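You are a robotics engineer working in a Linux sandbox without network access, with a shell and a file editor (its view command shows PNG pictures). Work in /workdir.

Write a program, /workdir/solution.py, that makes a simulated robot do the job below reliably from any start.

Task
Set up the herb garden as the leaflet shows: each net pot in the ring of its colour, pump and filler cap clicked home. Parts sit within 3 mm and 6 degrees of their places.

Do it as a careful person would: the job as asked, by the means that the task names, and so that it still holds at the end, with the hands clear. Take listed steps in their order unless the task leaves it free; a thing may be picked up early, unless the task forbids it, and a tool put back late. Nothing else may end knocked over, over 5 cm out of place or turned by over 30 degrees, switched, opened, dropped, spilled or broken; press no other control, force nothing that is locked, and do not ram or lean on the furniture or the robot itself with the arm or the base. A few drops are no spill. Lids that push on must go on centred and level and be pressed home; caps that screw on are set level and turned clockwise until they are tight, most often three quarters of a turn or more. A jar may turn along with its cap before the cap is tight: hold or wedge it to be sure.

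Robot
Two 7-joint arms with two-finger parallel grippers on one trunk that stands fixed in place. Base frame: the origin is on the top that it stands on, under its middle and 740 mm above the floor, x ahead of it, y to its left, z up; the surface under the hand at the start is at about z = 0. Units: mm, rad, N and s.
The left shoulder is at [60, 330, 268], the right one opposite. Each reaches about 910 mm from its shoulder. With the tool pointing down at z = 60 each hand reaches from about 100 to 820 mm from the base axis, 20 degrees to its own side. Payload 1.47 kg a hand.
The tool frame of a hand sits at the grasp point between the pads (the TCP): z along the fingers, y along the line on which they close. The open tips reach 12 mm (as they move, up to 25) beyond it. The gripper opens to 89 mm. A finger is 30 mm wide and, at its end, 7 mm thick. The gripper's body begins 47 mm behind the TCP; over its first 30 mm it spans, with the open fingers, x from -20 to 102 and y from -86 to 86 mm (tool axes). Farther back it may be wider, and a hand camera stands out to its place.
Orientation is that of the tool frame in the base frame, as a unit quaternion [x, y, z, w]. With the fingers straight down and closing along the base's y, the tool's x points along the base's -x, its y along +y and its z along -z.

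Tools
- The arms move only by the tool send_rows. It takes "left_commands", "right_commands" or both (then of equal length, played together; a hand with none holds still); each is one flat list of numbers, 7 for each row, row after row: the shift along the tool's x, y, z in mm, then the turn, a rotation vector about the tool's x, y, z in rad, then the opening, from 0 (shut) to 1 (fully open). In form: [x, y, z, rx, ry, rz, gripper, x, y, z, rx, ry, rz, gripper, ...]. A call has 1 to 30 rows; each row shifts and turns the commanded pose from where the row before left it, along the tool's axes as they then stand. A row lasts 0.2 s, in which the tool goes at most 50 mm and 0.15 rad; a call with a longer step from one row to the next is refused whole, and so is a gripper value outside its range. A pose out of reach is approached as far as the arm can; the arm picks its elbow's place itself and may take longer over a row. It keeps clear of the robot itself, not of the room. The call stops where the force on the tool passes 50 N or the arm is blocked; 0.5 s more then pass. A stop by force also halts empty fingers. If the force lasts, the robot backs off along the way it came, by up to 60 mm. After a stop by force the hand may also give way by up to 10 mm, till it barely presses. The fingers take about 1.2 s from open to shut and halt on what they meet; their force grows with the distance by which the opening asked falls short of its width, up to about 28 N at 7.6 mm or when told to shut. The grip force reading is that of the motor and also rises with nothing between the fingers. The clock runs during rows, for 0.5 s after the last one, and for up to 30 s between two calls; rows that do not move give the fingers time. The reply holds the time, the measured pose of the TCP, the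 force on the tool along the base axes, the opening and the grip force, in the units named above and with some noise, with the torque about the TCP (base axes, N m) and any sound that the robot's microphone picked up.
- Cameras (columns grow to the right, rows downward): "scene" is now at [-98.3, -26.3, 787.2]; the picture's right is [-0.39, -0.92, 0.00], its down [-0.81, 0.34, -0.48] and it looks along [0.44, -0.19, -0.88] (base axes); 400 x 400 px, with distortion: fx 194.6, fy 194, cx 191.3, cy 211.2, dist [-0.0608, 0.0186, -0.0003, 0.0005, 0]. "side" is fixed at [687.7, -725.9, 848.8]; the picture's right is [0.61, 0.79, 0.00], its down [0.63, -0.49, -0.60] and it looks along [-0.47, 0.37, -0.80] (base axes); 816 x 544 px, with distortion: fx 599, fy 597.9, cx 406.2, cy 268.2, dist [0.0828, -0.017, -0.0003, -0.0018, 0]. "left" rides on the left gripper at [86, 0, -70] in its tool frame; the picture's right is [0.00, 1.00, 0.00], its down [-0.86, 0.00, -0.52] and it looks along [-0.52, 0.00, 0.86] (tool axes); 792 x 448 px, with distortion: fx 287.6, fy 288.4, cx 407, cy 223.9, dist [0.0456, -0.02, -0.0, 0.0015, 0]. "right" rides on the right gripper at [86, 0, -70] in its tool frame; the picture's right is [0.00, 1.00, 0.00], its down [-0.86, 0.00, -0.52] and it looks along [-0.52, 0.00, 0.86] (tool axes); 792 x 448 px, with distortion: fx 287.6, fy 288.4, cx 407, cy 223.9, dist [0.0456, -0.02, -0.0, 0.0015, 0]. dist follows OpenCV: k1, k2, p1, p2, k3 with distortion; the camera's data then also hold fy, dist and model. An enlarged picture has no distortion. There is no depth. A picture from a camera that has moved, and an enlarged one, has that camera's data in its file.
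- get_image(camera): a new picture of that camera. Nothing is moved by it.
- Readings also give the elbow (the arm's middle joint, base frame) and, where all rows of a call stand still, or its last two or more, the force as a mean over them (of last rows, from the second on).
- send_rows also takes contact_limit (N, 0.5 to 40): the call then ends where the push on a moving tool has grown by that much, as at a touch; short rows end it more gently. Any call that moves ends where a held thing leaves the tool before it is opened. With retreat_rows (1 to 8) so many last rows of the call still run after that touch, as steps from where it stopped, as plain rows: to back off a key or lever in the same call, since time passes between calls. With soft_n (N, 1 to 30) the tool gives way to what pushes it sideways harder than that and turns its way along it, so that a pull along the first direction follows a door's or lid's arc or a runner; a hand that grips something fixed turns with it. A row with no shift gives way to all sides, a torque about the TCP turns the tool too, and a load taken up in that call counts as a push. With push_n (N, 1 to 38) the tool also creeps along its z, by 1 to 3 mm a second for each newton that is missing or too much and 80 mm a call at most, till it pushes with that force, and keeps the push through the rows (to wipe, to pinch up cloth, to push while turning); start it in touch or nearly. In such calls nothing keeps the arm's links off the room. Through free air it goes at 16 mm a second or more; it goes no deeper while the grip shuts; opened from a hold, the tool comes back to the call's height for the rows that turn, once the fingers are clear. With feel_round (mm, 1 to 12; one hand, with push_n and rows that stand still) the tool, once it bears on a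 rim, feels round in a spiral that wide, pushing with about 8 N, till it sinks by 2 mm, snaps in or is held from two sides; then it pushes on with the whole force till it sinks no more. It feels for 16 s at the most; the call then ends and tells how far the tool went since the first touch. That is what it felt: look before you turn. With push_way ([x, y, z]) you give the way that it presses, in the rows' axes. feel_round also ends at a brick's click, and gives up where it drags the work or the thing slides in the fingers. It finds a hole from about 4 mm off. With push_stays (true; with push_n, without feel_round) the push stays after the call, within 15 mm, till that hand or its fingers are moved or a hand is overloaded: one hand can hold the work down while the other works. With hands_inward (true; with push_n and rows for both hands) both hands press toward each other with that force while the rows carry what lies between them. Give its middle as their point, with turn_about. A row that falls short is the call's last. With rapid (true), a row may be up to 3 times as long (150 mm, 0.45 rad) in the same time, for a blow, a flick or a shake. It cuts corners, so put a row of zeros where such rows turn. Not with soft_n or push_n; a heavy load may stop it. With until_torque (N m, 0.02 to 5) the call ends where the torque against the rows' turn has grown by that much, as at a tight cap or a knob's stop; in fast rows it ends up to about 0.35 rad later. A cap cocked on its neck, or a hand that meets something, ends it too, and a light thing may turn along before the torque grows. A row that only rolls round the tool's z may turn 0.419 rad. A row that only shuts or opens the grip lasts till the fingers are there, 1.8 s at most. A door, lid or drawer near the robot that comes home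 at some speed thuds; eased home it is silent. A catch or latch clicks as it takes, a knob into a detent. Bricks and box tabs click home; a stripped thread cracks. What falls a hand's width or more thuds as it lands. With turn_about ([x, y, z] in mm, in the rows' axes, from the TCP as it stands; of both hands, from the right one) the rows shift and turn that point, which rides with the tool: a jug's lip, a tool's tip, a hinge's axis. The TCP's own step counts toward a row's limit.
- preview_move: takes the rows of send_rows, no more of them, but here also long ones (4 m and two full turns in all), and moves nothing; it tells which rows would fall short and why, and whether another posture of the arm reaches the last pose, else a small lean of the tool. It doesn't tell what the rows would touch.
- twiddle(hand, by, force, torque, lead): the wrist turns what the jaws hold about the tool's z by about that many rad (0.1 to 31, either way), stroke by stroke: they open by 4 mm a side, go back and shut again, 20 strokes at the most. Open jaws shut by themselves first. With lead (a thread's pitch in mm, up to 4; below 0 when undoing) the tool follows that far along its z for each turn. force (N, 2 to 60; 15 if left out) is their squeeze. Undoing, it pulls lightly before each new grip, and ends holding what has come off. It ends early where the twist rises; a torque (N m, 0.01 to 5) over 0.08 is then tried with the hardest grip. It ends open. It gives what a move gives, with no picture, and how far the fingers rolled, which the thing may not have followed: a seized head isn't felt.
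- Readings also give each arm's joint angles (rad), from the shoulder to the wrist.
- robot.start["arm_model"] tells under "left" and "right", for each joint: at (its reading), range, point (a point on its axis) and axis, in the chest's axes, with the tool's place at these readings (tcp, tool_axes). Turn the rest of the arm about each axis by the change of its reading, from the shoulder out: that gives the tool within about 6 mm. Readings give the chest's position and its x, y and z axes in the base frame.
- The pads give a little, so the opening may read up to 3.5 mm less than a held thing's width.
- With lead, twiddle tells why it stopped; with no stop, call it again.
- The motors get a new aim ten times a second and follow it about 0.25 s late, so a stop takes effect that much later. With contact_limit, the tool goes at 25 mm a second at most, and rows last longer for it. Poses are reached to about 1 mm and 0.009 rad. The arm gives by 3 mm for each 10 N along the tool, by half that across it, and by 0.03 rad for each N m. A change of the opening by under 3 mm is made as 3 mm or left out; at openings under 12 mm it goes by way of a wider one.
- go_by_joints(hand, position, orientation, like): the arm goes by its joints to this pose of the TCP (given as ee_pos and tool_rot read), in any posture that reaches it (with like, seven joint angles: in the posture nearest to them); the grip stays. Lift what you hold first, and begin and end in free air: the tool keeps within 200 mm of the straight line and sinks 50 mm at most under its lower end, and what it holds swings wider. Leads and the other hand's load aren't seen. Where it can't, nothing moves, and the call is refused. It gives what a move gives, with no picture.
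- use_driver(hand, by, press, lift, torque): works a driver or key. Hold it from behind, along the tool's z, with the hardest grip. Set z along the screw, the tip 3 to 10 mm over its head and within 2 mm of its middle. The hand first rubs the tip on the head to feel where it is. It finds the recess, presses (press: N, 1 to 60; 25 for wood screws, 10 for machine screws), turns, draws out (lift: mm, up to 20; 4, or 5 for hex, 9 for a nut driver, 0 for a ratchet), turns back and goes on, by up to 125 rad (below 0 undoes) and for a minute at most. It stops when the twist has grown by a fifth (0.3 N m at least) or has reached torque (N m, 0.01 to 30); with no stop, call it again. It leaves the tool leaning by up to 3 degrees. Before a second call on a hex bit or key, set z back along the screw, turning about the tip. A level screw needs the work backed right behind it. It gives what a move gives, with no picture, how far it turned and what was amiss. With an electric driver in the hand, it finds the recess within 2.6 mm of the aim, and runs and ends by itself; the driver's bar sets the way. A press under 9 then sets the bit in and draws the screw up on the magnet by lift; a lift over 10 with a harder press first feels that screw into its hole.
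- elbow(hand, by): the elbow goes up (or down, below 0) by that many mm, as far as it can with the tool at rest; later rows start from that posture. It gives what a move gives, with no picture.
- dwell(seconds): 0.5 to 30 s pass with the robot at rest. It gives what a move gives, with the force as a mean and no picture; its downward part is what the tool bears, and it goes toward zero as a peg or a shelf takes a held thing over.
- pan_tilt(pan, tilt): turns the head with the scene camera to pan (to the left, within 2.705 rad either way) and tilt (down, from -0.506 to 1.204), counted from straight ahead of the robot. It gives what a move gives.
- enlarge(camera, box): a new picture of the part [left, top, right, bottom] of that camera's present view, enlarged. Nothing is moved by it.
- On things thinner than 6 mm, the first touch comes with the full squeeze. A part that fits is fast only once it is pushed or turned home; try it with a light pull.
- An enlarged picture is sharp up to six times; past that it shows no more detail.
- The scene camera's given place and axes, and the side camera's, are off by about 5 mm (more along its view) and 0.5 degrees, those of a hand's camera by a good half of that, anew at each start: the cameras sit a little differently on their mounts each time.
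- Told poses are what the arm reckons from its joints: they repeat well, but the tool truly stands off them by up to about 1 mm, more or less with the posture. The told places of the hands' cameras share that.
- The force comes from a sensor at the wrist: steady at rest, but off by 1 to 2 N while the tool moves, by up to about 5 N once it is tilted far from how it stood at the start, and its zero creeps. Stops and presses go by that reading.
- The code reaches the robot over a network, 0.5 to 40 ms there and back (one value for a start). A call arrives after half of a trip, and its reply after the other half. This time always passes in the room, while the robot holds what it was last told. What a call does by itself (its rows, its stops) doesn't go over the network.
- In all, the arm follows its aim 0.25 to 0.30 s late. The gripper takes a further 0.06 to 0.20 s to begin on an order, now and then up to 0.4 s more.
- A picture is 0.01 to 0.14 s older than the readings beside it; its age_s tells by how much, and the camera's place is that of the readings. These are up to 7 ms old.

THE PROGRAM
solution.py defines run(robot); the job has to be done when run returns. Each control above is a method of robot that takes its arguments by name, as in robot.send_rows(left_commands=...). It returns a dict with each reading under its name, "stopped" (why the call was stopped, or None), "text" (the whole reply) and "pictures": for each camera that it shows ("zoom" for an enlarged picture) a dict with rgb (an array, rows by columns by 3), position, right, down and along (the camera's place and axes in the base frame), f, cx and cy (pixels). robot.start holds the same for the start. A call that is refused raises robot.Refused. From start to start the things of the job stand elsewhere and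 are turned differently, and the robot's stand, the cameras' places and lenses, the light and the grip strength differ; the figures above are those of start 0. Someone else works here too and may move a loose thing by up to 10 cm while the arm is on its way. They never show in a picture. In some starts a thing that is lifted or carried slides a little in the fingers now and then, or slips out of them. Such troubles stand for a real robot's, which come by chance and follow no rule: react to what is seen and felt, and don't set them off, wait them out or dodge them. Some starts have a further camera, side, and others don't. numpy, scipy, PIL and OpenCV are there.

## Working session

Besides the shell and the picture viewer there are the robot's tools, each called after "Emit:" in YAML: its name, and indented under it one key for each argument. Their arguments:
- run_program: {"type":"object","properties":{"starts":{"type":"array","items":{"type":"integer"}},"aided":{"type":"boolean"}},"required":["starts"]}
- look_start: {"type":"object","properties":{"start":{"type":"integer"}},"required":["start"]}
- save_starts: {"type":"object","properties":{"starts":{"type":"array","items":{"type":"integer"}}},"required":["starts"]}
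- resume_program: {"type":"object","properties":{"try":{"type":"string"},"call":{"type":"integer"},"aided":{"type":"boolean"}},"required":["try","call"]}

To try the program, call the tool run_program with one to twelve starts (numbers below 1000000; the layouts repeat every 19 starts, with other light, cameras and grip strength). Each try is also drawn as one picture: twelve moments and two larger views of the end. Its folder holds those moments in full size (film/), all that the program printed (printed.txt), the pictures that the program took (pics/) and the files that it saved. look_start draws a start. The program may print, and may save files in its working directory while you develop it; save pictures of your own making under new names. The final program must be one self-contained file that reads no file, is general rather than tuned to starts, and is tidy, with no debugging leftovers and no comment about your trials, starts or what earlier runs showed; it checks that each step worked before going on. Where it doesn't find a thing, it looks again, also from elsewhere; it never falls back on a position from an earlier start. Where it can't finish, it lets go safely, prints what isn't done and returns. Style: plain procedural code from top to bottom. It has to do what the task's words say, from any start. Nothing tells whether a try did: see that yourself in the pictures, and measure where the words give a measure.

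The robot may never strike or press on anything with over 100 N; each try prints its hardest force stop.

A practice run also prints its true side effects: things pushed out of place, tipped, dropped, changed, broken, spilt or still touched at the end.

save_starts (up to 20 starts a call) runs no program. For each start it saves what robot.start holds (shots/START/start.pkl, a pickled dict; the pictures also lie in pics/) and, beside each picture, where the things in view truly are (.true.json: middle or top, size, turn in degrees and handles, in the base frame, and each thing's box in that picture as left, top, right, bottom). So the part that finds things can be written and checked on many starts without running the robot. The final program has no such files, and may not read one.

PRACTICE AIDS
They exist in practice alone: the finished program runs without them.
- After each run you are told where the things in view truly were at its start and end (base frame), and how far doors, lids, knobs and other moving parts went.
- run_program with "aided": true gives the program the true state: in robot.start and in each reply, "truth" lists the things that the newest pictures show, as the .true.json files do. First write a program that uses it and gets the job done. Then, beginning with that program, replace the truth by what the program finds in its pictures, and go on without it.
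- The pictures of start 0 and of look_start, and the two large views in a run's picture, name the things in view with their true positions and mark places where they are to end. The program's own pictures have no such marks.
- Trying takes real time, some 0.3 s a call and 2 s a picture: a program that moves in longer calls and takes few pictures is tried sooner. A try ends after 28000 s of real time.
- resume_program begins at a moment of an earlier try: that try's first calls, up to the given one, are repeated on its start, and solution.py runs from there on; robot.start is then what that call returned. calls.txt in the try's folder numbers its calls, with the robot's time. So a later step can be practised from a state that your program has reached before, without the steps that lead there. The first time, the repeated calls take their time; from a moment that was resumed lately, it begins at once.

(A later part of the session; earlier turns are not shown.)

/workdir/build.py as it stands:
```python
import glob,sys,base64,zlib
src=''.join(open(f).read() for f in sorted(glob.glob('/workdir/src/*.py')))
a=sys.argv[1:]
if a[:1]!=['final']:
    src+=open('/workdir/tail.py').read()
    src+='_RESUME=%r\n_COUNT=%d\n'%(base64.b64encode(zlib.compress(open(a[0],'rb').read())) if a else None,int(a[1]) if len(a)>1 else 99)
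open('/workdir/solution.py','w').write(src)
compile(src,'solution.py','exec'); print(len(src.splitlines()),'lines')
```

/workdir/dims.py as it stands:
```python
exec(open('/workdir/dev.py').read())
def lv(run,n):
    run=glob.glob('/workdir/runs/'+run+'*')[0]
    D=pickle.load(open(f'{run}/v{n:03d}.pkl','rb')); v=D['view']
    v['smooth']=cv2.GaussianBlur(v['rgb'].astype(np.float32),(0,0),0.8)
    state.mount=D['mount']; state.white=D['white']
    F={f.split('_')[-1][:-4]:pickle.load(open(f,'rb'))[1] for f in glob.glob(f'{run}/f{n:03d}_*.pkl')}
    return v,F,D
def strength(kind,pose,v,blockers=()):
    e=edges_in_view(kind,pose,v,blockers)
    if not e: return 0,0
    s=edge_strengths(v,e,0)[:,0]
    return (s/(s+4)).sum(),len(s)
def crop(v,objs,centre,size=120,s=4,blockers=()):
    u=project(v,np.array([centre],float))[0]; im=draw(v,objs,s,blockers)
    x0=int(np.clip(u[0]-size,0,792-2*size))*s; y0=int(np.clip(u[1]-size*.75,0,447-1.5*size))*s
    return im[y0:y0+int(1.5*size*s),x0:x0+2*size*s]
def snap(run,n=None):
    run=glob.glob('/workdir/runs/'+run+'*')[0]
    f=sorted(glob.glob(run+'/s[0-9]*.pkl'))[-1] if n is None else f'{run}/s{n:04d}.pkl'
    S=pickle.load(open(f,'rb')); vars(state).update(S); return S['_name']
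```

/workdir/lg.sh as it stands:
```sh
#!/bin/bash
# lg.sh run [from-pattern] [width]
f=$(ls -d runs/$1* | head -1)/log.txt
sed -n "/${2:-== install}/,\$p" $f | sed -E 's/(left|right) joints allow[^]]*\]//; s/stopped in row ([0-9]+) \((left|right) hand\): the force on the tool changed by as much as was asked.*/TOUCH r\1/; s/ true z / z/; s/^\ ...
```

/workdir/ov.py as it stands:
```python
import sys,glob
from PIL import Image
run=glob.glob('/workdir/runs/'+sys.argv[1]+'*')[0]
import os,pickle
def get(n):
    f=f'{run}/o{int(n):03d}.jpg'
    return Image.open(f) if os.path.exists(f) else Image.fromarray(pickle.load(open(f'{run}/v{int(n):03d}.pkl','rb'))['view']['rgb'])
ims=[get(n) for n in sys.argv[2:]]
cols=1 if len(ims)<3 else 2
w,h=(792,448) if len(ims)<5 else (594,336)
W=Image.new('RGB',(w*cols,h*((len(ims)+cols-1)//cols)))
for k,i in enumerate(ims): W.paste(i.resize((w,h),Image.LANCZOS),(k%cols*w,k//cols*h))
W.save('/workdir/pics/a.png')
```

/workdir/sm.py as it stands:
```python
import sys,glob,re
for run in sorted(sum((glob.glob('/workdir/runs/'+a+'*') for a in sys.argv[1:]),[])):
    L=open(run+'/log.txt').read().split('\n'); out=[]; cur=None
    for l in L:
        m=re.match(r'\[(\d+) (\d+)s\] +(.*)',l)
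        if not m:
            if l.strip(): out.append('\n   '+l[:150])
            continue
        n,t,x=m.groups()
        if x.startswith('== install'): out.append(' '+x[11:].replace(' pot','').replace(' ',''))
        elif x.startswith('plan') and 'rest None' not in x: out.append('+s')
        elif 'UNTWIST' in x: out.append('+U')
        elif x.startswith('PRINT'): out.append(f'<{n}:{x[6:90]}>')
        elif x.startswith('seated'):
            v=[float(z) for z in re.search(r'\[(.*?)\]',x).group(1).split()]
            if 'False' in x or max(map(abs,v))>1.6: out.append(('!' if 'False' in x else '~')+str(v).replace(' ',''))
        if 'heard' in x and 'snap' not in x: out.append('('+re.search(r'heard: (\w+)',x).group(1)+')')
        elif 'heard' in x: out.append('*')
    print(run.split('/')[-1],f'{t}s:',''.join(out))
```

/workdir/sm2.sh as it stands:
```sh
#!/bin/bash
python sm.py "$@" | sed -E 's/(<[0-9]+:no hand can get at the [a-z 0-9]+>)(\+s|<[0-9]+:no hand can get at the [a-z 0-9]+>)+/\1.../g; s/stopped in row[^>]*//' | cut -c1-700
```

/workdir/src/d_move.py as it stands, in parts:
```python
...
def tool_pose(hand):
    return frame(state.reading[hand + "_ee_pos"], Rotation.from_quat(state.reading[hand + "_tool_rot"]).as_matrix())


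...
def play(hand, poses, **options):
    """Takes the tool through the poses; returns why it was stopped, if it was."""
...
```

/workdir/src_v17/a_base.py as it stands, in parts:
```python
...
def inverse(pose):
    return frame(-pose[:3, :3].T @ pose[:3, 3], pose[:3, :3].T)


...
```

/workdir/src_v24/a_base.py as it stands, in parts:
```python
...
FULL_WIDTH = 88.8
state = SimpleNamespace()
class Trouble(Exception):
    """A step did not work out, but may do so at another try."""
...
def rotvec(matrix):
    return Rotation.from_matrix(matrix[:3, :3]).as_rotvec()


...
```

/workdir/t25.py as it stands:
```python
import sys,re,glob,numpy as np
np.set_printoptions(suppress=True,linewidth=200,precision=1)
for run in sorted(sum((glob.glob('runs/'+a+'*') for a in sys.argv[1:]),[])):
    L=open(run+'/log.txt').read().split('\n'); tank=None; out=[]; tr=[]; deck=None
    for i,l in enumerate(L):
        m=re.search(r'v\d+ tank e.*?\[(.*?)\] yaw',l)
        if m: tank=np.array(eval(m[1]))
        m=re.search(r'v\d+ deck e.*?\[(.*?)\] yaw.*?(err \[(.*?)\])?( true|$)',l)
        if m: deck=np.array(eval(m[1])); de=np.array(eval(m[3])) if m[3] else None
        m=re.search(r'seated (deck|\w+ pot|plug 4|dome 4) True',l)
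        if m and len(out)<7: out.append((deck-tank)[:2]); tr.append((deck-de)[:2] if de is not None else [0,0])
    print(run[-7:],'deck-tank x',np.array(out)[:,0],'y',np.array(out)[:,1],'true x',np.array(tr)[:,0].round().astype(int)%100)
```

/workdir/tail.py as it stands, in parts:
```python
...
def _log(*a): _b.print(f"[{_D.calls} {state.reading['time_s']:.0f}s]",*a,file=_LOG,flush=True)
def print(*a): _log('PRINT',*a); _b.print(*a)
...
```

```bash
cd /workdir; ./sm2.sh 030_start17 030_start8 030_start3; python t27.py plug 030; python t27.py dome 030; python t25.py 030; grep -h -E "line_up" runs/030*/log.txt; grep -h -E "feel_round|heard" runs/030*/log.txt | sed -E 's/(left|right) joints allow[^]]*\]//; s/the commanded.*//' | cut -c1-220
```

```text
030_start17 882s:  float<110:the left hand did not arrive (out of reach)> pump+s+U* float? deck green purple+s yellow+s orange+s+U plug1 plug2 plug3 plug4<425:the fingers did not close on the plug 4><430:the plug 4 is not where it was>+s+U dome1 dome2 dome3 dome4 cap+U* post+U dome1? dome2? dome3? dome4? lamp<667:The herb garden is set up.>
030_start3 789s:  float+U<107:the float cannot be put in from this grip>+U pump+s* float? deck green purple yellow+s orange plug1<342:the left hand did not arrive (out of reach)>+U plug2 plug3 plug4 dome1 dome2 dome3 dome4 cap* post dome1? dome2? dome3? dome4? lamp~[-2.0,-0.2,0.0]<600:The herb garden is set up.>
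030_start8 709s:  float pump+s+s* float? deck green purple yellow orange+s+U plug1 plug2 plug3 plug4 dome1 dome2 dome3 dome4 cap* post dome1? dome2? dome3? dome4? lamp<529:the lamp cannot be put in from this grip>+U<564:The herb garden is set up.>
30_start17 l 3 held [-0.4  0.1] d [-0.1 -0.0] relerr [-1.2 -0.2] miss [-0.2 -0.1] seen [-0.8  0.4] true [-0.1  0.2] half [ 0.0 -0.4]
30_start17 r 1 held [-0.6 -0.1] d [ 0.1 -0.7] relerr [-0.4  0.0] miss [ 0.6 -0.3] seen [-0.0 -0.1] true [ 0.3  0.4] half [ 0.3 -0.2]
030_start3 l 2 held [ 0.4 -0.2] d [ 0.6  0.2] relerr [-0.4 -0.2] miss [ 0.2  0.5] seen [-0.8  0.8] true [ 0.4  0.9] half [ 0.1 -0.4]
030_start3 r 2 held [ 0.2 -0.2] d [-0.3 -0.2] relerr [ 0.1 -0.1] miss [ 0.0 -0.3] seen [-1.0 -0.5] true [-0.6 -1.0] half [ 0.5 -0.0]
030_start8 r 4 held [-0.1 -0.2] d [-0.4 -0.1] relerr [ 0.1 -0.3] miss [ 0.1  0.1] seen [-0.9  0.5] true [-1.1  0.7] half [ 0.3 -0.1]
mean [-0.1 -0.1 -0.0 -0.2 -0.4 -0.2  0.1 -0.0 -0.7  0.2 -0.2  0.2  0.2 -0.2]
sd   [ 0.4  0.1  0.3  0.3  0.5  0.1  0.3  0.3  0.4  0.5  0.5  0.6  0.1  0.1]
30_start17 r 4 held [ 0.5 -0.1] d [ 0.2 -0.0] relerr [ 0.3 -0.3] miss [-0.1 -0.2] seen [-0.5 -0.1] true [-0.3  0.4] half [ 0.4  0.0]
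030_start3 l 3 held [ 0.7 -0.2] d [ 0.7 -0.5] relerr [-0.0 -0.6] miss [ 0.0 -0.1] seen [-0.1  0.4] true [-0.2  1.0] half [-0.4 -0.4]
030_start3 r 1 held [ 1.5 -0.1] d [ 0.4 -0.4] relerr [ 0.3  0.6] miss [ 0.0  0.1] seen [-0.3  0.4] true [-0.1 -0.1] half [ 0.4 -0.2]
030_start8 r 4 held [ 0.5 -0.0] d [ 0.5 -0.2] relerr [ 0.6  0.3] miss [-0.0 -0.2] seen [-0.8 -0.1] true [-1.0 -0.3] half [ 0.5  0.0]
mean [ 0.8 -0.1  0.4 -0.3  0.3 -0.0 -0.0 -0.1 -0.4  0.1 -0.4  0.2  0.2 -0.1]
sd   [ 0.4  0.1  0.2  0.2  0.2  0.5  0.1  0.1  0.3  0.2  0.4  0.5  0.3  0.2]
start17 deck-tank x [0.1 0.  0.2 0.2 0.3 0.1 0.4] y [0.2 0.2 0.  0.1 0.5 0.6 0.6] true x [57 57 57 57 57 57 57]
_start3 deck-tank x [-0.3  0.   0.2  0.   0.2  0.4  0.2] y [0.8 0.3 0.3 0.2 0.7 0.8 0.9] true x [57 57 57 57 57 58 58]
_start8 deck-tank x [0.3 0.4 0.4 0.5 0.5 0.5 0.7] y [0.6 0.7 0.7 0.7 0.7 0.6 0.8] true x [7 8 8 8 8 8 8]
[202 272s]    v43 line_up [0.09 0.66 0.65]
[617 829s]    v102 line_up [ 0.84  0.02 -0.16]
[628 839s]    v104 line_up [-0.15  0.16 -0.24]
[200 282s]    v42 line_up [0.28 1.4  0.96]
[559 740s]    v88 line_up [-0.04 -0.08 -0.3 ]
[194 250s]    v42 line_up [-0.43  0.6   0.37]
[500 634s]    v87 line_up [ 0.63 -0.48 -0.22]
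[179 245s]    rows {'contact_limit': 36} pos [225.4, 119.8, 41.6] F [-1.2, 0.5, 1.8] w 31.6 |  heard: snap stopped in row 11 (left hand): the force on the tool changed by as much as was asked; 
[593 799s]    rows {'contact_limit': 25.2} pos [224.8, 71.4, 92.8] F [-0.5, -0.7, 1.0] w 24.4 |  heard: snap stopped in row 8 (right hand): the force on the tool changed by as much as was asked; 
[175 245s]    rows {'contact_limit': 25.2} pos [224.0, 119.9, 45.0] F [0.6, -1.3, 0.7] w 31.7 |  heard: snap stopped in row 9 (right hand): the force on the tool changed by as much as was asked; 
[536 708s]    rows {'contact_limit': 36} pos [225.5, 71.1, 86.0] F [-4.2, -16.9, 33.8] w 24.4 |  heard: snap
[171 224s]    rows {'contact_limit': 36} pos [276.7, -229.7, 41.5] F [-0.5, 0.1, 0.8] w 31.6 |  heard: snap stopped in row 12 (right hand): the force on the tool changed by as much as was asked; 
[480 609s]    rows {'contact_limit': 25.2} pos [275.6, -278.5, 93.4] F [-1.2, -0.2, 1.8] w 24.3 |  heard: snap stopped in row 8 (right hand): the force on the tool changed by as much as was asked; 
```

```bash
cd /workdir; grep -B14 -A6 "PRINT" runs/030_start3/log.txt | sed -E 's/(left|right) joints allow[^]]*\]//; s/the commanded.*//' | cut -c1-260; echo ======; grep -B10 -A5 "PRINT" runs/030_start17/log.txt | sed -E 's/(left|right) joints allow[^]]*\]//; s/the commanded.*//' | cut -c1-260 | head -60
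```

```text
[93 103s]  search dome 1 [269.9, -177.3, 8.0] yaw -0.0 lean 0.0 0.8s
[93 103s]  search dome 2 [270.0, -101.5, 8.0] yaw 0.0 lean 0.0 0.8s
[93 103s]  search dome 3 [245.9, -19.7, 8.0] yaw 0.0 lean 0.0 0.7s
[93 103s]  search dome 4 [423.0, -260.2, 8.0] yaw -0.0 lean 0.0 0.7s
[93 103s] == install float
[94 103s]    UNTWIST right [-0.977, -0.522, -0.023, 2.091, -0.009, 1.571, -0.997] 
[96 133s]  plan float [385.1, -70.4, 8.0] yaw 0.0 lean 0.0 -> left w 6 pitch 0.00 polar [515.75, -0.89, 82.07, -0.05, -0.0, 0.0] rest None 2.4s
[98 140s]    joints left [515.7, -0.9, 152.1, -0.1] [-1.258, -0.476, 2.026, 1.951, 0.499, 1.03, -0.401]
[99 140s]    v29 float e0.89 m1.81 [384.5, -69.6, 6.6] yaw 125.9 lean 0.0 | err [-0.5, 1.4, -1.4] true z [8.0, 78.0] tilt 0
[102 145s]    jaws -4.0 -> 5.9 26.5
[104 147s]    preview fall short: row 7, 8, 9, 10 (row 7: the arm would meet the robot's body; short by 13.0 mm and 0.0 rad; another posture of the arm 
[105 147s]    preview fall short: row 7, 8, 9, 10 (row 7: the arm would meet the robot's body; short by 5.0 mm and 0.0 rad; another posture of the arm r
[106 147s]    preview fall short: row 7, 8, 9, 10 (row 7: the arm would meet the robot's body; short by 12.0 mm and 0.0 rad; another posture of the arm 
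[107 147s]    preview fall short: row 7, 8, 9, 10 (row 7: the arm would meet the robot's body; short by 13.0 mm and 0.0 rad; another posture of the arm 
[107 147s] PRINT the float cannot be put in from this grip
[109 148s]    joints left [514.5, -0.9, 110.2, -0.1] [-1.306, -0.532, 2.096, 2.002, 0.583, 0.934, -0.456]
[110 148s]    v30 in hand e0.89 d [-0.3  0.  -1.1] [-3. -5. -1.] | err [-0.7, 0.7, -0.3] true z [38.0, 108.0] tilt 0
[112 151s]    lower off [ 0.06 -0.38  1.12] F [0.4, -0.1, 0.9] 
[118 162s]    UNTWIST left [-1.018, -0.518, 0.009, 2.087, 0.002, 1.573, -1.011] 
[120 163s]  plan float [384.6, -69.9, 8.0] yaw 126.0 lean 0.0 -> left w 6 pitch 0.00 polar [515.11, -0.89, 82.07, 0.09, 0.0, 0.0] rest None 2.5s
[122 173s]    joints left [515.1, -0.9, 152.1, 0.1] [0.003, 0.384, 0.974, 1.969, -0.379, 0.984, 0.36]
--
[326 415s]    v56 in hand e0.88 d [ 0.8 -0.3 -0.7] [-8. 26.  1.] | err [0.2, 0.3, 0.2] true z [86.0, 130.0] tilt 1
[326 415s]    v56 tank e0.93 m1.93 [256.7, 170.2, -0.5] yaw 0.1 lean 0.0 
[326 415s]    v56 deck e0.78 m1.78 [256.7, 170.1, 55.9] yaw -0.0 lean 0.0 | err [-0.3, 0.1, -0.9] true z [56.0, 79.0] tilt 0
[330 421s]    lower off [-0.33  0.15  0.02] F [0.8, 0.4, 1.1] 
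[333 424s]    v57 tank e0.92 m1.92 [256.9, 170.0, -0.3] yaw 0.0 lean 0.0 
[333 424s]    v57 deck e0.84 m1.84 [257.1, 170.7, 56.1] yaw 0.0 lean 0.0 | err [0.1, -0.3, -0.6] true z [56.0, 79.0] tilt 0
[333 424s]    v57 orange pot e0.82 m1.35 [274.6, 86.1, 27.0] yaw 0.0 lean 0.2 | err [-0.4, 0.1, -0.0] true z [27.0, 71.0] tilt 0
[333 424s]    v57 orange pot e0.81 m1.34 [274.7, 86.0, 26.9] yaw -98.3 lean 0.3 | err [-0.4, 0.1, -0.1] true z [27.0, 71.0] tilt 0
[333 424s]   seated orange pot True [-0.5 -0.2 -0.2] lean 0.2
[333 424s] == install plug 1
[337 434s]  plan plug 1 [322.0, -127.4, 8.0] yaw 0.0 lean 0.0 -> left w 28.4 pitch 0.00 polar [527.1, -1.05, 76.65, 0.18, 0.0, 0.0] rest None 2.8s
[340 442s]    joints left [527.1, -1.1, 146.7, 0.2] [3.063, -1.028, -1.614, 1.852, -1.052, 1.391, 0.845]
[341 442s]    v58 plug 1 e0.94 m1.85 [321.6, -126.6, 8.2] yaw 130.3 lean 0.8 | err [-0.2, 1.1, 0.2] true z [8.0, 62.0] tilt 0
[342 442s]    rows {} pos [323.5, -126.6, 142.7] F [-0.5, 0.2, -0.4] w 44.4 | left hand out of reach, approached as far as the arm can: row 1 (row 1: joint 1 at its end (1 is at the shoulder); short by 25.0 mm and 0.017 rad) 
[342 443s] PRINT the left hand did not arrive (out of reach)
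[346 451s]    UNTWIST left [-0.237, -0.63, -0.504, 2.075, -0.295, 1.628, -0.679] 
[348 453s]  plan plug 1 [321.6, -126.6, 8.2] yaw 130.3 lean 0.8 -> left w 28.4 pitch 0.00 polar [527.13, -1.05, 76.87, -0.12, -0.0, 0.01] rest None 2.6s
[352 464s]    v59 plug 1 e0.94 m1.85 [322.2, -126.9, 8.5] yaw 113.2 lean 0.7 | err [0.4, 0.8, 0.5] true z [8.0, 62.0] tilt 0
[355 468s]    jaws 24.4 -> 27.3 6.0
[360 474s]    v60 in hand e0.53 d [ 0.2  0.1 -0.9] [-7. -3.  1.] | err [0.1, -0.1, 1.7] true z [96.0, 151.0] tilt 1
[360 474s]    v60 tank e0.80 m1.80 [257.1, 169.9, -0.2] yaw 0.2 lean 0.1 
--
[576 754s]   seated dome 4 True [ 0.3 -0.4 -0. ] lean 2.8
[576 754s] == install lamp
[578 754s]  plan lamp [365.0, 572.0, 46.2] yaw 128.4 lean 19.4 -> left w 24.6 pitch -0.45 polar [389.25, 0.67, 59.86, 1.57, -0.11, -0.01] rest None 0.1s
[582 763s]    v94 lamp e0.64 m1.39 [366.6, 570.0, 47.5] yaw 128.5 lean 21.2 | err [0.7, -0.6, -0.7] true z [-14.0, 52.0] tilt 21
[585 768s]    jaws 14.6 -> 24.9 26.4
[590 775s]    v95 in hand e0.68 d [ 0.5  0.  -0.9] [7. 1. 3.] | err [0.1, 0.2, -0.4] true z [246.0, 285.0] tilt 0
[590 775s]    v95 tank e0.94 m1.94 [257.8, 170.6, -0.4] yaw 0.2 lean 0.0 
[590 775s]    v95 post e0.47 m1.47 [330.4, 170.8, 19.7] yaw 0.3 lean 0.3 | err [0.9, 0.8, -0.3] true z [20.0, 190.0] tilt 0
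[594 780s]    lower off [ 0.33 -0.3   0.68] F [-0.5, -0.5, 0.8] 
[597 784s]    v96 tank e0.84 m1.84 [257.1, 170.2, -0.3] yaw 0.2 lean 0.0 
[597 784s]    v96 post e0.81 m1.81 [329.8, 170.3, 19.7] yaw 0.2 lean 0.1 | err [0.6, 0.3, -0.3] true z [20.0, 190.0] tilt 1
[597 784s]    v96 lamp e0.60 m1.44 [326.4, 170.2, 205.2] yaw 0.2 lean 2.9 | err [0.8, 0.1, 0.6] true z [163.0, 205.0] tilt 2
[597 784s]    v96 lamp e0.61 m1.46 [325.6, 170.2, 204.2] yaw 0.2 lean 2.4 | err [-0.1, 0.1, -0.1] true z [163.0, 205.0] tilt 2
[597 784s]   seated lamp True [-2.  -0.2  0. ] lean 2.9
[600 789s] PRINT The herb garden is set up.
======
[93 99s] == install float
[95 99s]  plan float [302.7, -41.4, 8.0] yaw 0.0 lean 0.0 -> left w 6 pitch 0.00 polar [443.63, -0.99, 82.07, -0.3, 0.0, 0.0] rest None 2.5s
[97 134s]    joints left [443.6, -1.0, 152.1, -0.3] [-0.178, 0.033, 1.176, 2.262, -0.037, 0.867, -0.271]
[98 134s]    v29 float e0.94 m1.85 [302.1, -40.2, 6.9] yaw 106.1 lean 0.1 | err [-0.9, 0.9, -1.1] true z [8.0, 78.0] tilt 0
[101 138s]    jaws -4.0 -> 6.0 27.3
[106 144s]    v30 in hand e0.80 d [ 1.  -0.1 -2. ] [ -1. -14.   1.] | err [0.1, 0.2, 0.9] true z [48.0, 118.0] tilt 0
[106 144s]    v30 tank e0.67 m1.67 [256.6, 170.1, -0.5] yaw 0.1 lean 0.0 
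[108 146s]    rows {} pos [223.0, 270.0, 114.6] F [0.1, -0.1, 0.1] w 6.0 | left hand out of reach, approached as far as the arm can: row 1 (row 1: the arm would meet the robot's body; short by 16.0 mm and 0.0 rad) 
[109 146s]    rows {} pos [223.0, 270.0, 114.5] F [0.3, 0.0, 0.2] w 6.0 | left hand out of reach, approached as far as the arm can: row 1 (row 1: the arm would meet the robot's body; short by 17.0 mm and 0.0 rad) 
[110 147s]    rows {} pos [223.0, 270.0, 114.6] F [0.2, -0.1, 0.1] w 6.0 | left hand out of reach, approached as far as the arm can: row 1 (row 1: the arm would meet the robot's body; short by 17.0 mm and 0.0 rad) 
[110 148s] PRINT the left hand did not arrive (out of reach)
[112 152s]    joints left [440.6, -1.0, 108.3, -0.3] [0.152, 0.108, 0.836, 2.334, -0.11, 0.723, -0.218]
[113 152s]    v31 in hand e0.87 d [-0.   0.1  0.3] [-0.  5. -1.] | err [-0.6, 0.1, 0.3] true z [36.0, 107.0] tilt 1
[115 154s]    lower off [1.03 0.6  1.56] F [-0.1, 0.5, 1.5] 
[119 157s]  plan float [303.2, -39.7, 8.0] yaw 106.4 lean 0.0 -> left w 6 pitch 0.00 polar [442.48, -0.99, 82.07, 1.11, 0.0, 0.0] rest None 2.5s
[121 163s]    joints left [442.5, -1.0, 152.1, 1.1] [0.166, 0.017, 0.826, 2.257, -0.016, 0.876, 1.121]
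--
[406 559s]    v70 deck e0.82 m1.82 [257.5, 170.3, 56.2] yaw -0.3 lean 0.0 | err [0.5, -0.7, -0.5] true z [56.0, 79.0] tilt 0
[410 565s]    lower off [0.04 0.4  0.79] F [0.7, 0.0, -0.1] 
[413 568s]    v71 tank e0.83 m1.83 [257.0, 169.8, -0.3] yaw -0.1 lean 0.0 
[413 568s]    v71 deck e0.84 m1.84 [257.4, 170.3, 56.2] yaw -0.3 lean 0.0 | err [0.4, -0.7, -0.6] true z [56.0, 79.0] tilt 0
[413 568s]    v71 plug 3 e0.77 m1.60 [274.7, 142.8, 30.1] yaw -0.3 lean 0.6 | err [-0.2, -0.5, 0.1] true z [30.0, 84.0] tilt 0
[413 568s]    v71 plug 3 e0.74 m1.57 [276.0, 142.6, 31.0] yaw 136.7 lean 1.1 | err [0.6, -0.7, 1.0] true z [30.0, 84.0] tilt 0
[413 568s]   seated plug 3 True [-0.4  0.5  0.1] lean 0.6
[413 568s] == install plug 4
[417 575s]  plan plug 4 [403.5, -275.8, 8.0] yaw 0.0 lean 0.0 -> right w 28.4 pitch 0.00 polar [347.77, 0.16, 76.65, 0.13, -0.0, 0.0] rest None 2.1s
[420 578s]    v72 plug 4 e0.94 m1.86 [402.4, -276.4, 8.6] yaw -163.4 lean 0.8 | err [-1.3, -0.3, 0.6] true z [8.0, 62.0] tilt 0
[425 585s] PRINT the fingers did not close on the plug 4
[427 585s]  plan plug 4 [402.4, -276.4, 8.6] yaw -163.4 lean 0.8 -> right w 28.4 pitch 0.00 polar [347.48, 0.16, 77.25, -0.16, -0.0, 0.01] rest None 2.1s
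[429 589s]    joints right [348.4, 0.2, 147.2, -0.2] [-0.665, -0.403, 0.803, 2.564, 0.367, 0.916, -0.131]
[430 589s]    v73 plug 4 e0.25 m0.00 [402.0, -274.0, 8.3] yaw 179.7 lean 7.0 | err [33.2, -45.8, 14.1] true z [0.0, 42.0] tilt 83
[430 589s] PRINT the plug 4 is not where it was
[439 596s]  search plug 4 [353.2, -202.6, 18.3] yaw -60.2 lean 84.0 4.3s
[441 604s]    joints right [326.1, 0.3, 196.6, -1.0] [-0.74, -0.787, 0.915, 2.527, 0.637, 1.241, 0.436]
[448 609s]  search plug 4 [352.8, -202.8, 18.1] yaw -60.1 lean 83.7 4.3s
[450 609s]  plan plug 4 [352.8, -202.8, 18.1] yaw -60.1 lean 83.7 -> right w 28.4 pitch 0.80 polar [335.71, 0.24, 42.13, -1.2, 0.62, 0.24] rest [510.0, -280.0, 0.0] yaw 120.0 lean 0.0 0.6s
[453 619s]    v80 plug 4 e0.93 m1.82 [353.1, -203.0, 18.6] yaw 124.7 lean 83.1 | err [-0.7, -0.1, 0.8] true z [0.0, 42.0] tilt 83
--
[653 863s]    jaws 14.6 -> 24.8 26.1
[658 870s]    v111 in hand e0.63 d [ 0.3  0.4 -0.8] [-2.  2. -1.] | err [0.4, -0.5, 1.0] true z [213.0, 252.0] tilt 0
[658 870s]    v111 tank e0.85 m1.85 [256.9, 169.9, -0.2] yaw -0.0 lean 0.0 
[658 870s]    v111 post e0.62 m1.62 [329.4, 169.9, 19.8] yaw 0.1 lean 0.1 | err [0.3, -0.2, -0.2] true z [20.0, 190.0] tilt 0
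[662 875s]    lower off [0.09 0.2  1.8 ] F [0.6, 0.0, -1.6] 
[665 878s]    v112 tank e0.91 m1.91 [256.7, 169.7, -0.2] yaw -0.1 lean 0.0 
[665 878s]    v112 post e0.89 m1.89 [329.6, 169.7, 19.7] yaw -0.1 lean 0.5 | err [0.8, -0.4, -0.3] true z [20.0, 190.0] tilt 1
[665 878s]    v112 lamp e0.70 m1.51 [325.9, 169.3, 205.2] yaw -0.1 lean 3.7 | err [0.6, -0.6, 0.2] true z [163.0, 205.0] tilt 2
[665 878s]    v112 lamp e0.71 m1.52 [325.8, 169.3, 204.7] yaw -0.1 lean 3.4 | err [0.4, -0.6, -0.1] true z [163.0, 205.0] tilt 2
[665 878s]   seated lamp True [-0.9 -0.1 -0.3] lean 3.7
[667 882s] PRINT The herb garden is set up.
```

```bash
cd /workdir; cat >> tail.py <<'E'
_follow=follow
def follow(hand,poses):
    h=state.held; key=h and next((k for k in _DROP if h.part.name.startswith(k) and _DROP[k]),None)
    if key and h.hand==hand and len(poses)>6:
        k=int(_DROP[key].pop(0)*(len(poses)-3))+1
        keep=state.opening[hand]; steps=[inverse(a)@b for a,b in zip([state.aim[hand],*poses],poses[:k+2])][-30:]
        if k+2>30: play(hand,poses[:k+2-30])
        rows=[[*s[:3,3],*rotvec(s),keep if i<len(steps)-3 else (h.width+14)/FULL_WIDTH] for i,s in enumerate(steps)]
        state.reading=state.robot.send_rows(**{hand+'_commands':[float(x) for r in rows for x in r]})
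        state.reading=state.robot.send_rows(**{hand+'_commands':[0,0,0,0,0,0,keep]}); state.aim[hand]=tool_pose(hand)
        _log('  INJECT',h.part.name,state.reading[hand+'_ee_pos'])
        raise Trouble(f"the {h.part.name} was dropped")
    return _follow(hand,poses)
E
python - <<'E'
s=open('build.py').read()
s=s.replace("    src+='_RESUME","    import os; src+='_DROP=%s\\n'%os.environ.get('DROP','{}')\n    src+='_RESUME")
open('build.py','w').write(s)
E
grep "== install" runs/030_start8/log.txt | tr '\n' ' '; DROP="{'dome 1':[.3],'dome 2':[.55],'dome 3':[.75],'dome 4':[.95]}" python build.py $(python - <<'E'
import re
l=[l for l in open('/workdir/runs/030_start8/log.txt') if 'install dome 1' in l][0]
print('runs/030_start8/s%04d.pkl'%int(re.match(r'\[(\d+)',l)[1]))
E
) 4
```

```text
[93 100s] == install float [115 153s] == install pump [174 229s] == install float? [177 232s] == install deck [199 255s] == install green pot [219 281s] == install purple pot [239 306s] == install yellow pot [260 335s] == install orange pot [299 384s] == install plug 1 [319 411s] == install plug 2 [340 437s] == install plug 3 [360 464s] == install plug 4 [380 488s] == install dome 1 [400 512s] == install dome 2 [420 537s] == install dome 3 [440 561s] == install dome 4 [461 586s] == install cap [483 614s] == install post [505 641s] == install dome 1? [508 643s] == install dome 2? [511 644s] == install dome 3? [514 646s] == install dome 4? [517 648s] == install lamp 1822 lines
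```

Emit:
resume_program:
  try: "030_start8"
  call: 380
  aided: true

```text
start 8: the program ran to its end; ended at 1614 s after 1045 calls; force stops 0; side effects: herb dome1 is still touched; picture: runs/031_start8/film.png
truly, at the start (base frame, mm): red level float middle [494.0, -480.0, 43.0], turned -74.0 degrees; planting deck middle [240.0, 155.0, 32.0], turned -99.0 degrees; green net pot middle [240.0, -546.0, 30.0], turned -21.0 degrees; seed plug middle [404.0, -409.0, 35.0], turned -176.0 degrees; clear dome middle [320.0, -376.0, 26.0], turned -90.0 degrees; purple net pot middle [240.0, -376.0, 30.0], turned -90.0 degrees; seed plug middle [395.0, -452.0, 35.0], turned -90.0 degrees; clear dome middle [320.0, -452.0, 26.0], turned -90.0 degrees; yellow net pot middle [80.0, -601.0, 22.0], turned -151.0 degrees; seed plug middle [395.0, -528.0, 35.0], turned -90.0 degrees; clear dome middle [320.0, -528.0, 26.0], turned -90.0 degrees; orange net pot middle [152.0, -458.0, 22.0], turned 63.0 degrees; seed plug middle [496.0, -613.0, 35.0], turned 166.0 degrees; clear dome middle [322.0, -614.0, 26.0], turned 96.0 degrees; lamp post middle [417.0, 26.0, 93.0], turned -99.0 degrees; grow lamp middle [502.0, 200.0, 14.0], turned -125.0 degrees
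truly, at the end (base frame, mm): red level float middle [276.0, -80.0, 43.0], turned -59.0 degrees; planting deck middle [307.0, -181.0, 68.0], turned -90.0 degrees; green net pot middle [324.0, -98.0, 49.0], turned 0.0 degrees; seed plug middle [323.0, -99.0, 57.0], turned -48.0 degrees; clear dome middle [327.0, -93.0, 127.0], turned 155.0 degrees; purple net pot middle [324.0, -153.0, 49.0], turned 13.0 degrees; seed plug middle [324.0, -153.0, 57.0], turned -42.0 degrees; clear dome middle [320.0, -452.0, 26.0], turned -90.0 degrees; yellow net pot middle [325.0, -208.0, 49.0], turned -16.0 degrees; seed plug middle [324.0, -266.0, 57.0], turned -57.0 degrees; clear dome middle [320.0, -528.0, 26.0], turned -90.0 degrees; orange net pot middle [324.0, -265.0, 49.0], turned -172.0 degrees; seed plug middle [325.0, -209.0, 57.0], turned -145.0 degrees; clear dome middle [322.0, -614.0, 26.0], turned 96.0 degrees; lamp post middle [417.0, 26.0, 93.0], turned -99.0 degrees; grow lamp middle [502.0, 200.0, 14.0], turned -125.0 degrees
the dome 1 was dropped
the dome 1 does not go in
the dome 1 does not go in
the dome 1 does not go in
the dome 1 does not go in
the right hand did not arrive (out of reach)
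the dome 1 does not go in
the dome 1 does not go in
the dome 1 does not go in
the dome 1 does not go in
the dome 1 does not go in
the dome 1 does not go in
the dome 1 does not go in
 g
    try: r=f(*a,**k)
           ~^^^^^^^^
  File "solution.py", line 1650, in install
    raise Hopeless(f"the {part.name} could not be fitted")
<run_path>.Hopeless: the dome 1 could not be fitted
```

```bash
cd /workdir; ./lg.sh 031_start8 "== install dome 1" 190 | head -50; python ov.py 031_start8 $(grep -m12 -o -E "v[0-9]+ (dome|in hand)" runs/031_start8/log.txt | grep -o -E "[0-9]+" | uniq | head -4)
```

```text
380 == install dome 1
382 plan dome 1 [319.9, -376.6, 8.0] yaw 0.0 lean 0.0 -> right w 50 pitch 0.00 polar [264.01, -0.18, 44.02, -0.82, 0.0, -0.0] rest None 1.1s
385 v70 dome 1 e0.87 m1.87 [320.4, -376.1, 8.1] yaw 123.1 lean 0.3 | err [0.4, -0.1, 0.1] z[8.0, 44.0] tilt 0
388 jaws 46.0 -> 49.7 18.1
393 INJECT dome 1 [352.0, -293.1, 144.8]
393 !! travel the dome 1 was dropped
393 PRINT the dome 1 was dropped
403 search dome 1 [334.5, -374.0, 8.0] yaw 0.0 lean 0.0 2.1s
412 search dome 1 [334.8, -374.0, 8.0] yaw 0.0 lean 0.0 1.7s
414 plan dome 1 [334.8, -374.0, 8.0] yaw 0.0 lean 0.0 -> right w 50 pitch 0.00 polar [278.33, -0.16, 44.02, -0.57, 0.0, 0.0] rest None 1.0s
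417 v77 dome 1 e0.67 m1.67 [334.2, -373.2, 11.1] yaw 138.2 lean 0.5 | err [0.2, 0.6, 3.1] z[8.0, 44.0] tilt 180
420 jaws 46.0 -> 48.9 18.1
425 v78 in hand e0.65 d [-2.9 -0.3  6.3] [-9. 51. -1.] | err [-1.8, -2.9, -3.2] z[105.0, 142.0] tilt 180
425 v78 tank e0.82 m1.82 [307.3, -179.7, 0.2] yaw -0.1 lean 0.0 
425 v78 deck e0.79 m1.79 [307.9, -179.1, 56.6] yaw -0.1 lean 0.0 | err [-0.1, -0.1, -0.1] z[56.0, 79.0] tilt 0
429 lower off [ 0.79  0.7  18.74] F [-0.1, 0.1, 0.8] 
430 rows {'push_n': 5} pos [329.3, -91.5, 120.8] F [-0.1, 1.1, 4.0] w 48.9 | 
434 v79 in hand e0.65 d [-0.2 -0.3 -0.4] [-4. 26. -2.] | err [-2.4, -3.6, -2.9] z[108.0, 145.0] tilt 179
434 v79 tank e0.83 m1.83 [307.3, -179.8, 0.2] yaw -0.1 lean 0.0 
434 v79 deck e0.82 m1.82 [307.9, -179.2, 56.7] yaw -0.1 lean 0.0 | err [-0.1, -0.2, -0.1] z[56.0, 79.0] tilt 0
438 lower off [ 0.04  0.35 18.86] F [0.2, 0.3, 0.2] 
439 rows {'push_n': 5} pos [330.5, -91.0, 120.2] F [-0.1, 0.8, 4.0] w 48.9 | 
443 v80 in hand e0.63 d [ 0.1  0.3 -0.1] [ 4. 26. -2.] | err [-1.6, -3.4, -3.1] z[108.0, 145.0] tilt 179
443 v80 tank e0.82 m1.82 [307.6, -179.9, -0.0] yaw -0.1 lean 0.0 
443 v80 deck e0.86 m1.86 [308.1, -179.3, 56.5] yaw -0.2 lean 0.0 | err [0.1, -0.3, -0.3] z[56.0, 79.0] tilt 0
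447 lower off [ 0.57  0.39 19.43] F [0.2, 0.3, 0.5] 
448 rows {'push_n': 5} pos [330.9, -91.2, 120.4] F [0.5, 0.9, 3.6] w 48.9 | 
452 v81 in hand e0.67 d [-0.1 -0.3 -0.2] [-3. 22. -0.] | err [-1.9, -3.4, -2.7] z[107.0, 145.0] tilt 178
452 v81 tank e0.83 m1.83 [307.4, -179.9, -0.0] yaw -0.1 lean 0.0 
452 v81 deck e0.87 m1.87 [307.9, -179.3, 56.5] yaw -0.1 lean 0.0 | err [-0.1, -0.3, -0.3] z[56.0, 79.0] tilt 0
456 lower off [ 0.5   0.24 19.25] F [0.0, 0.4, 0.9] 
457 rows {'push_n': 5} pos [330.2, -90.2, 119.8] F [0.1, 1.1, 4.5] w 48.9 | 
461 v82 in hand e0.69 d [ 0.1  0.3 -0. ] [ 3. 21.  0.] | err [-1.8, -3.4, -2.6] z[107.0, 145.0] tilt 178
461 v82 tank e0.84 m1.84 [307.7, -179.7, -0.1] yaw -0.1 lean 0.0 
461 v82 deck e0.88 m1.88 [308.3, -179.1, 56.5] yaw -0.1 lean 0.0 | err [0.3, -0.1, -0.3] z[56.0, 79.0] tilt 0
465 lower off [ 0.41  0.74 19.11] F [0.0, 0.3, 0.9] 
466 rows {'push_n': 5} pos [331.2, -87.9, 119.7] F [0.4, 0.7, 4.8] w 48.9 | 
470 v83 in hand e0.67 d [-0.1 -0.3 -0.3] [-5. 18.  1.] | err [-2.8, -4.3, -2.1] z[107.0, 145.0] tilt 178
470 v83 tank e0.85 m1.85 [307.3, -179.8, -0.0] yaw -0.1 lean 0.0 
470 v83 deck e0.88 m1.88 [307.9, -179.2, 56.5] yaw -0.1 lean 0.0 | err [-0.1, -0.2, -0.2] z[56.0, 79.0] tilt 0
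474 lower off [ 0.24  0.16 19.12] F [0.1, 0.5, 0.5] 
475 rows {'push_n': 5} pos [331.7, -90.1, 119.5] F [-0.1, 1.0, 3.9] w 48.9 | 
479 v84 in hand e0.66 d [ 0.   0.1 -0.4] [ 4. 22.  1.] | err [-2.4, -3.7, -2.2] z[107.0, 145.0] tilt 178
479 v84 tank e0.85 m1.85 [307.5, -179.9, 0.2] yaw -0.1 lean 0.0 
479 v84 deck e0.89 m1.89 [308.1, -179.3, 56.7] yaw -0.1 lean 0.0 | err [0.1, -0.3, -0.1] z[56.0, 79.0] tilt 0
483 lower off [ 1.21  0.25 19.82] F [-0.1, 0.2, -0.1] 
484 rows {'push_n': 5} pos [331.2, -88.7, 119.0] F [0.7, 0.9, 4.3] w 48.3 | 
488 v85 in hand e0.65 d [ 0.   0.1 -0.2] [-3. 26. -0.] | err [-2.4, -4.0, -2.1] z[107.0, 145.0] tilt 178
488 v85 tank e0.85 m1.85 [307.3, -179.8, -0.2] yaw -0.1 lean 0.0 
488 v85 deck e0.90 m1.90 [307.8, -179.3, 56.3] yaw -0.1 lean 0.0 | err [-0.2, -0.3, -0.4] z[56.0, 79.0] tilt 0
```

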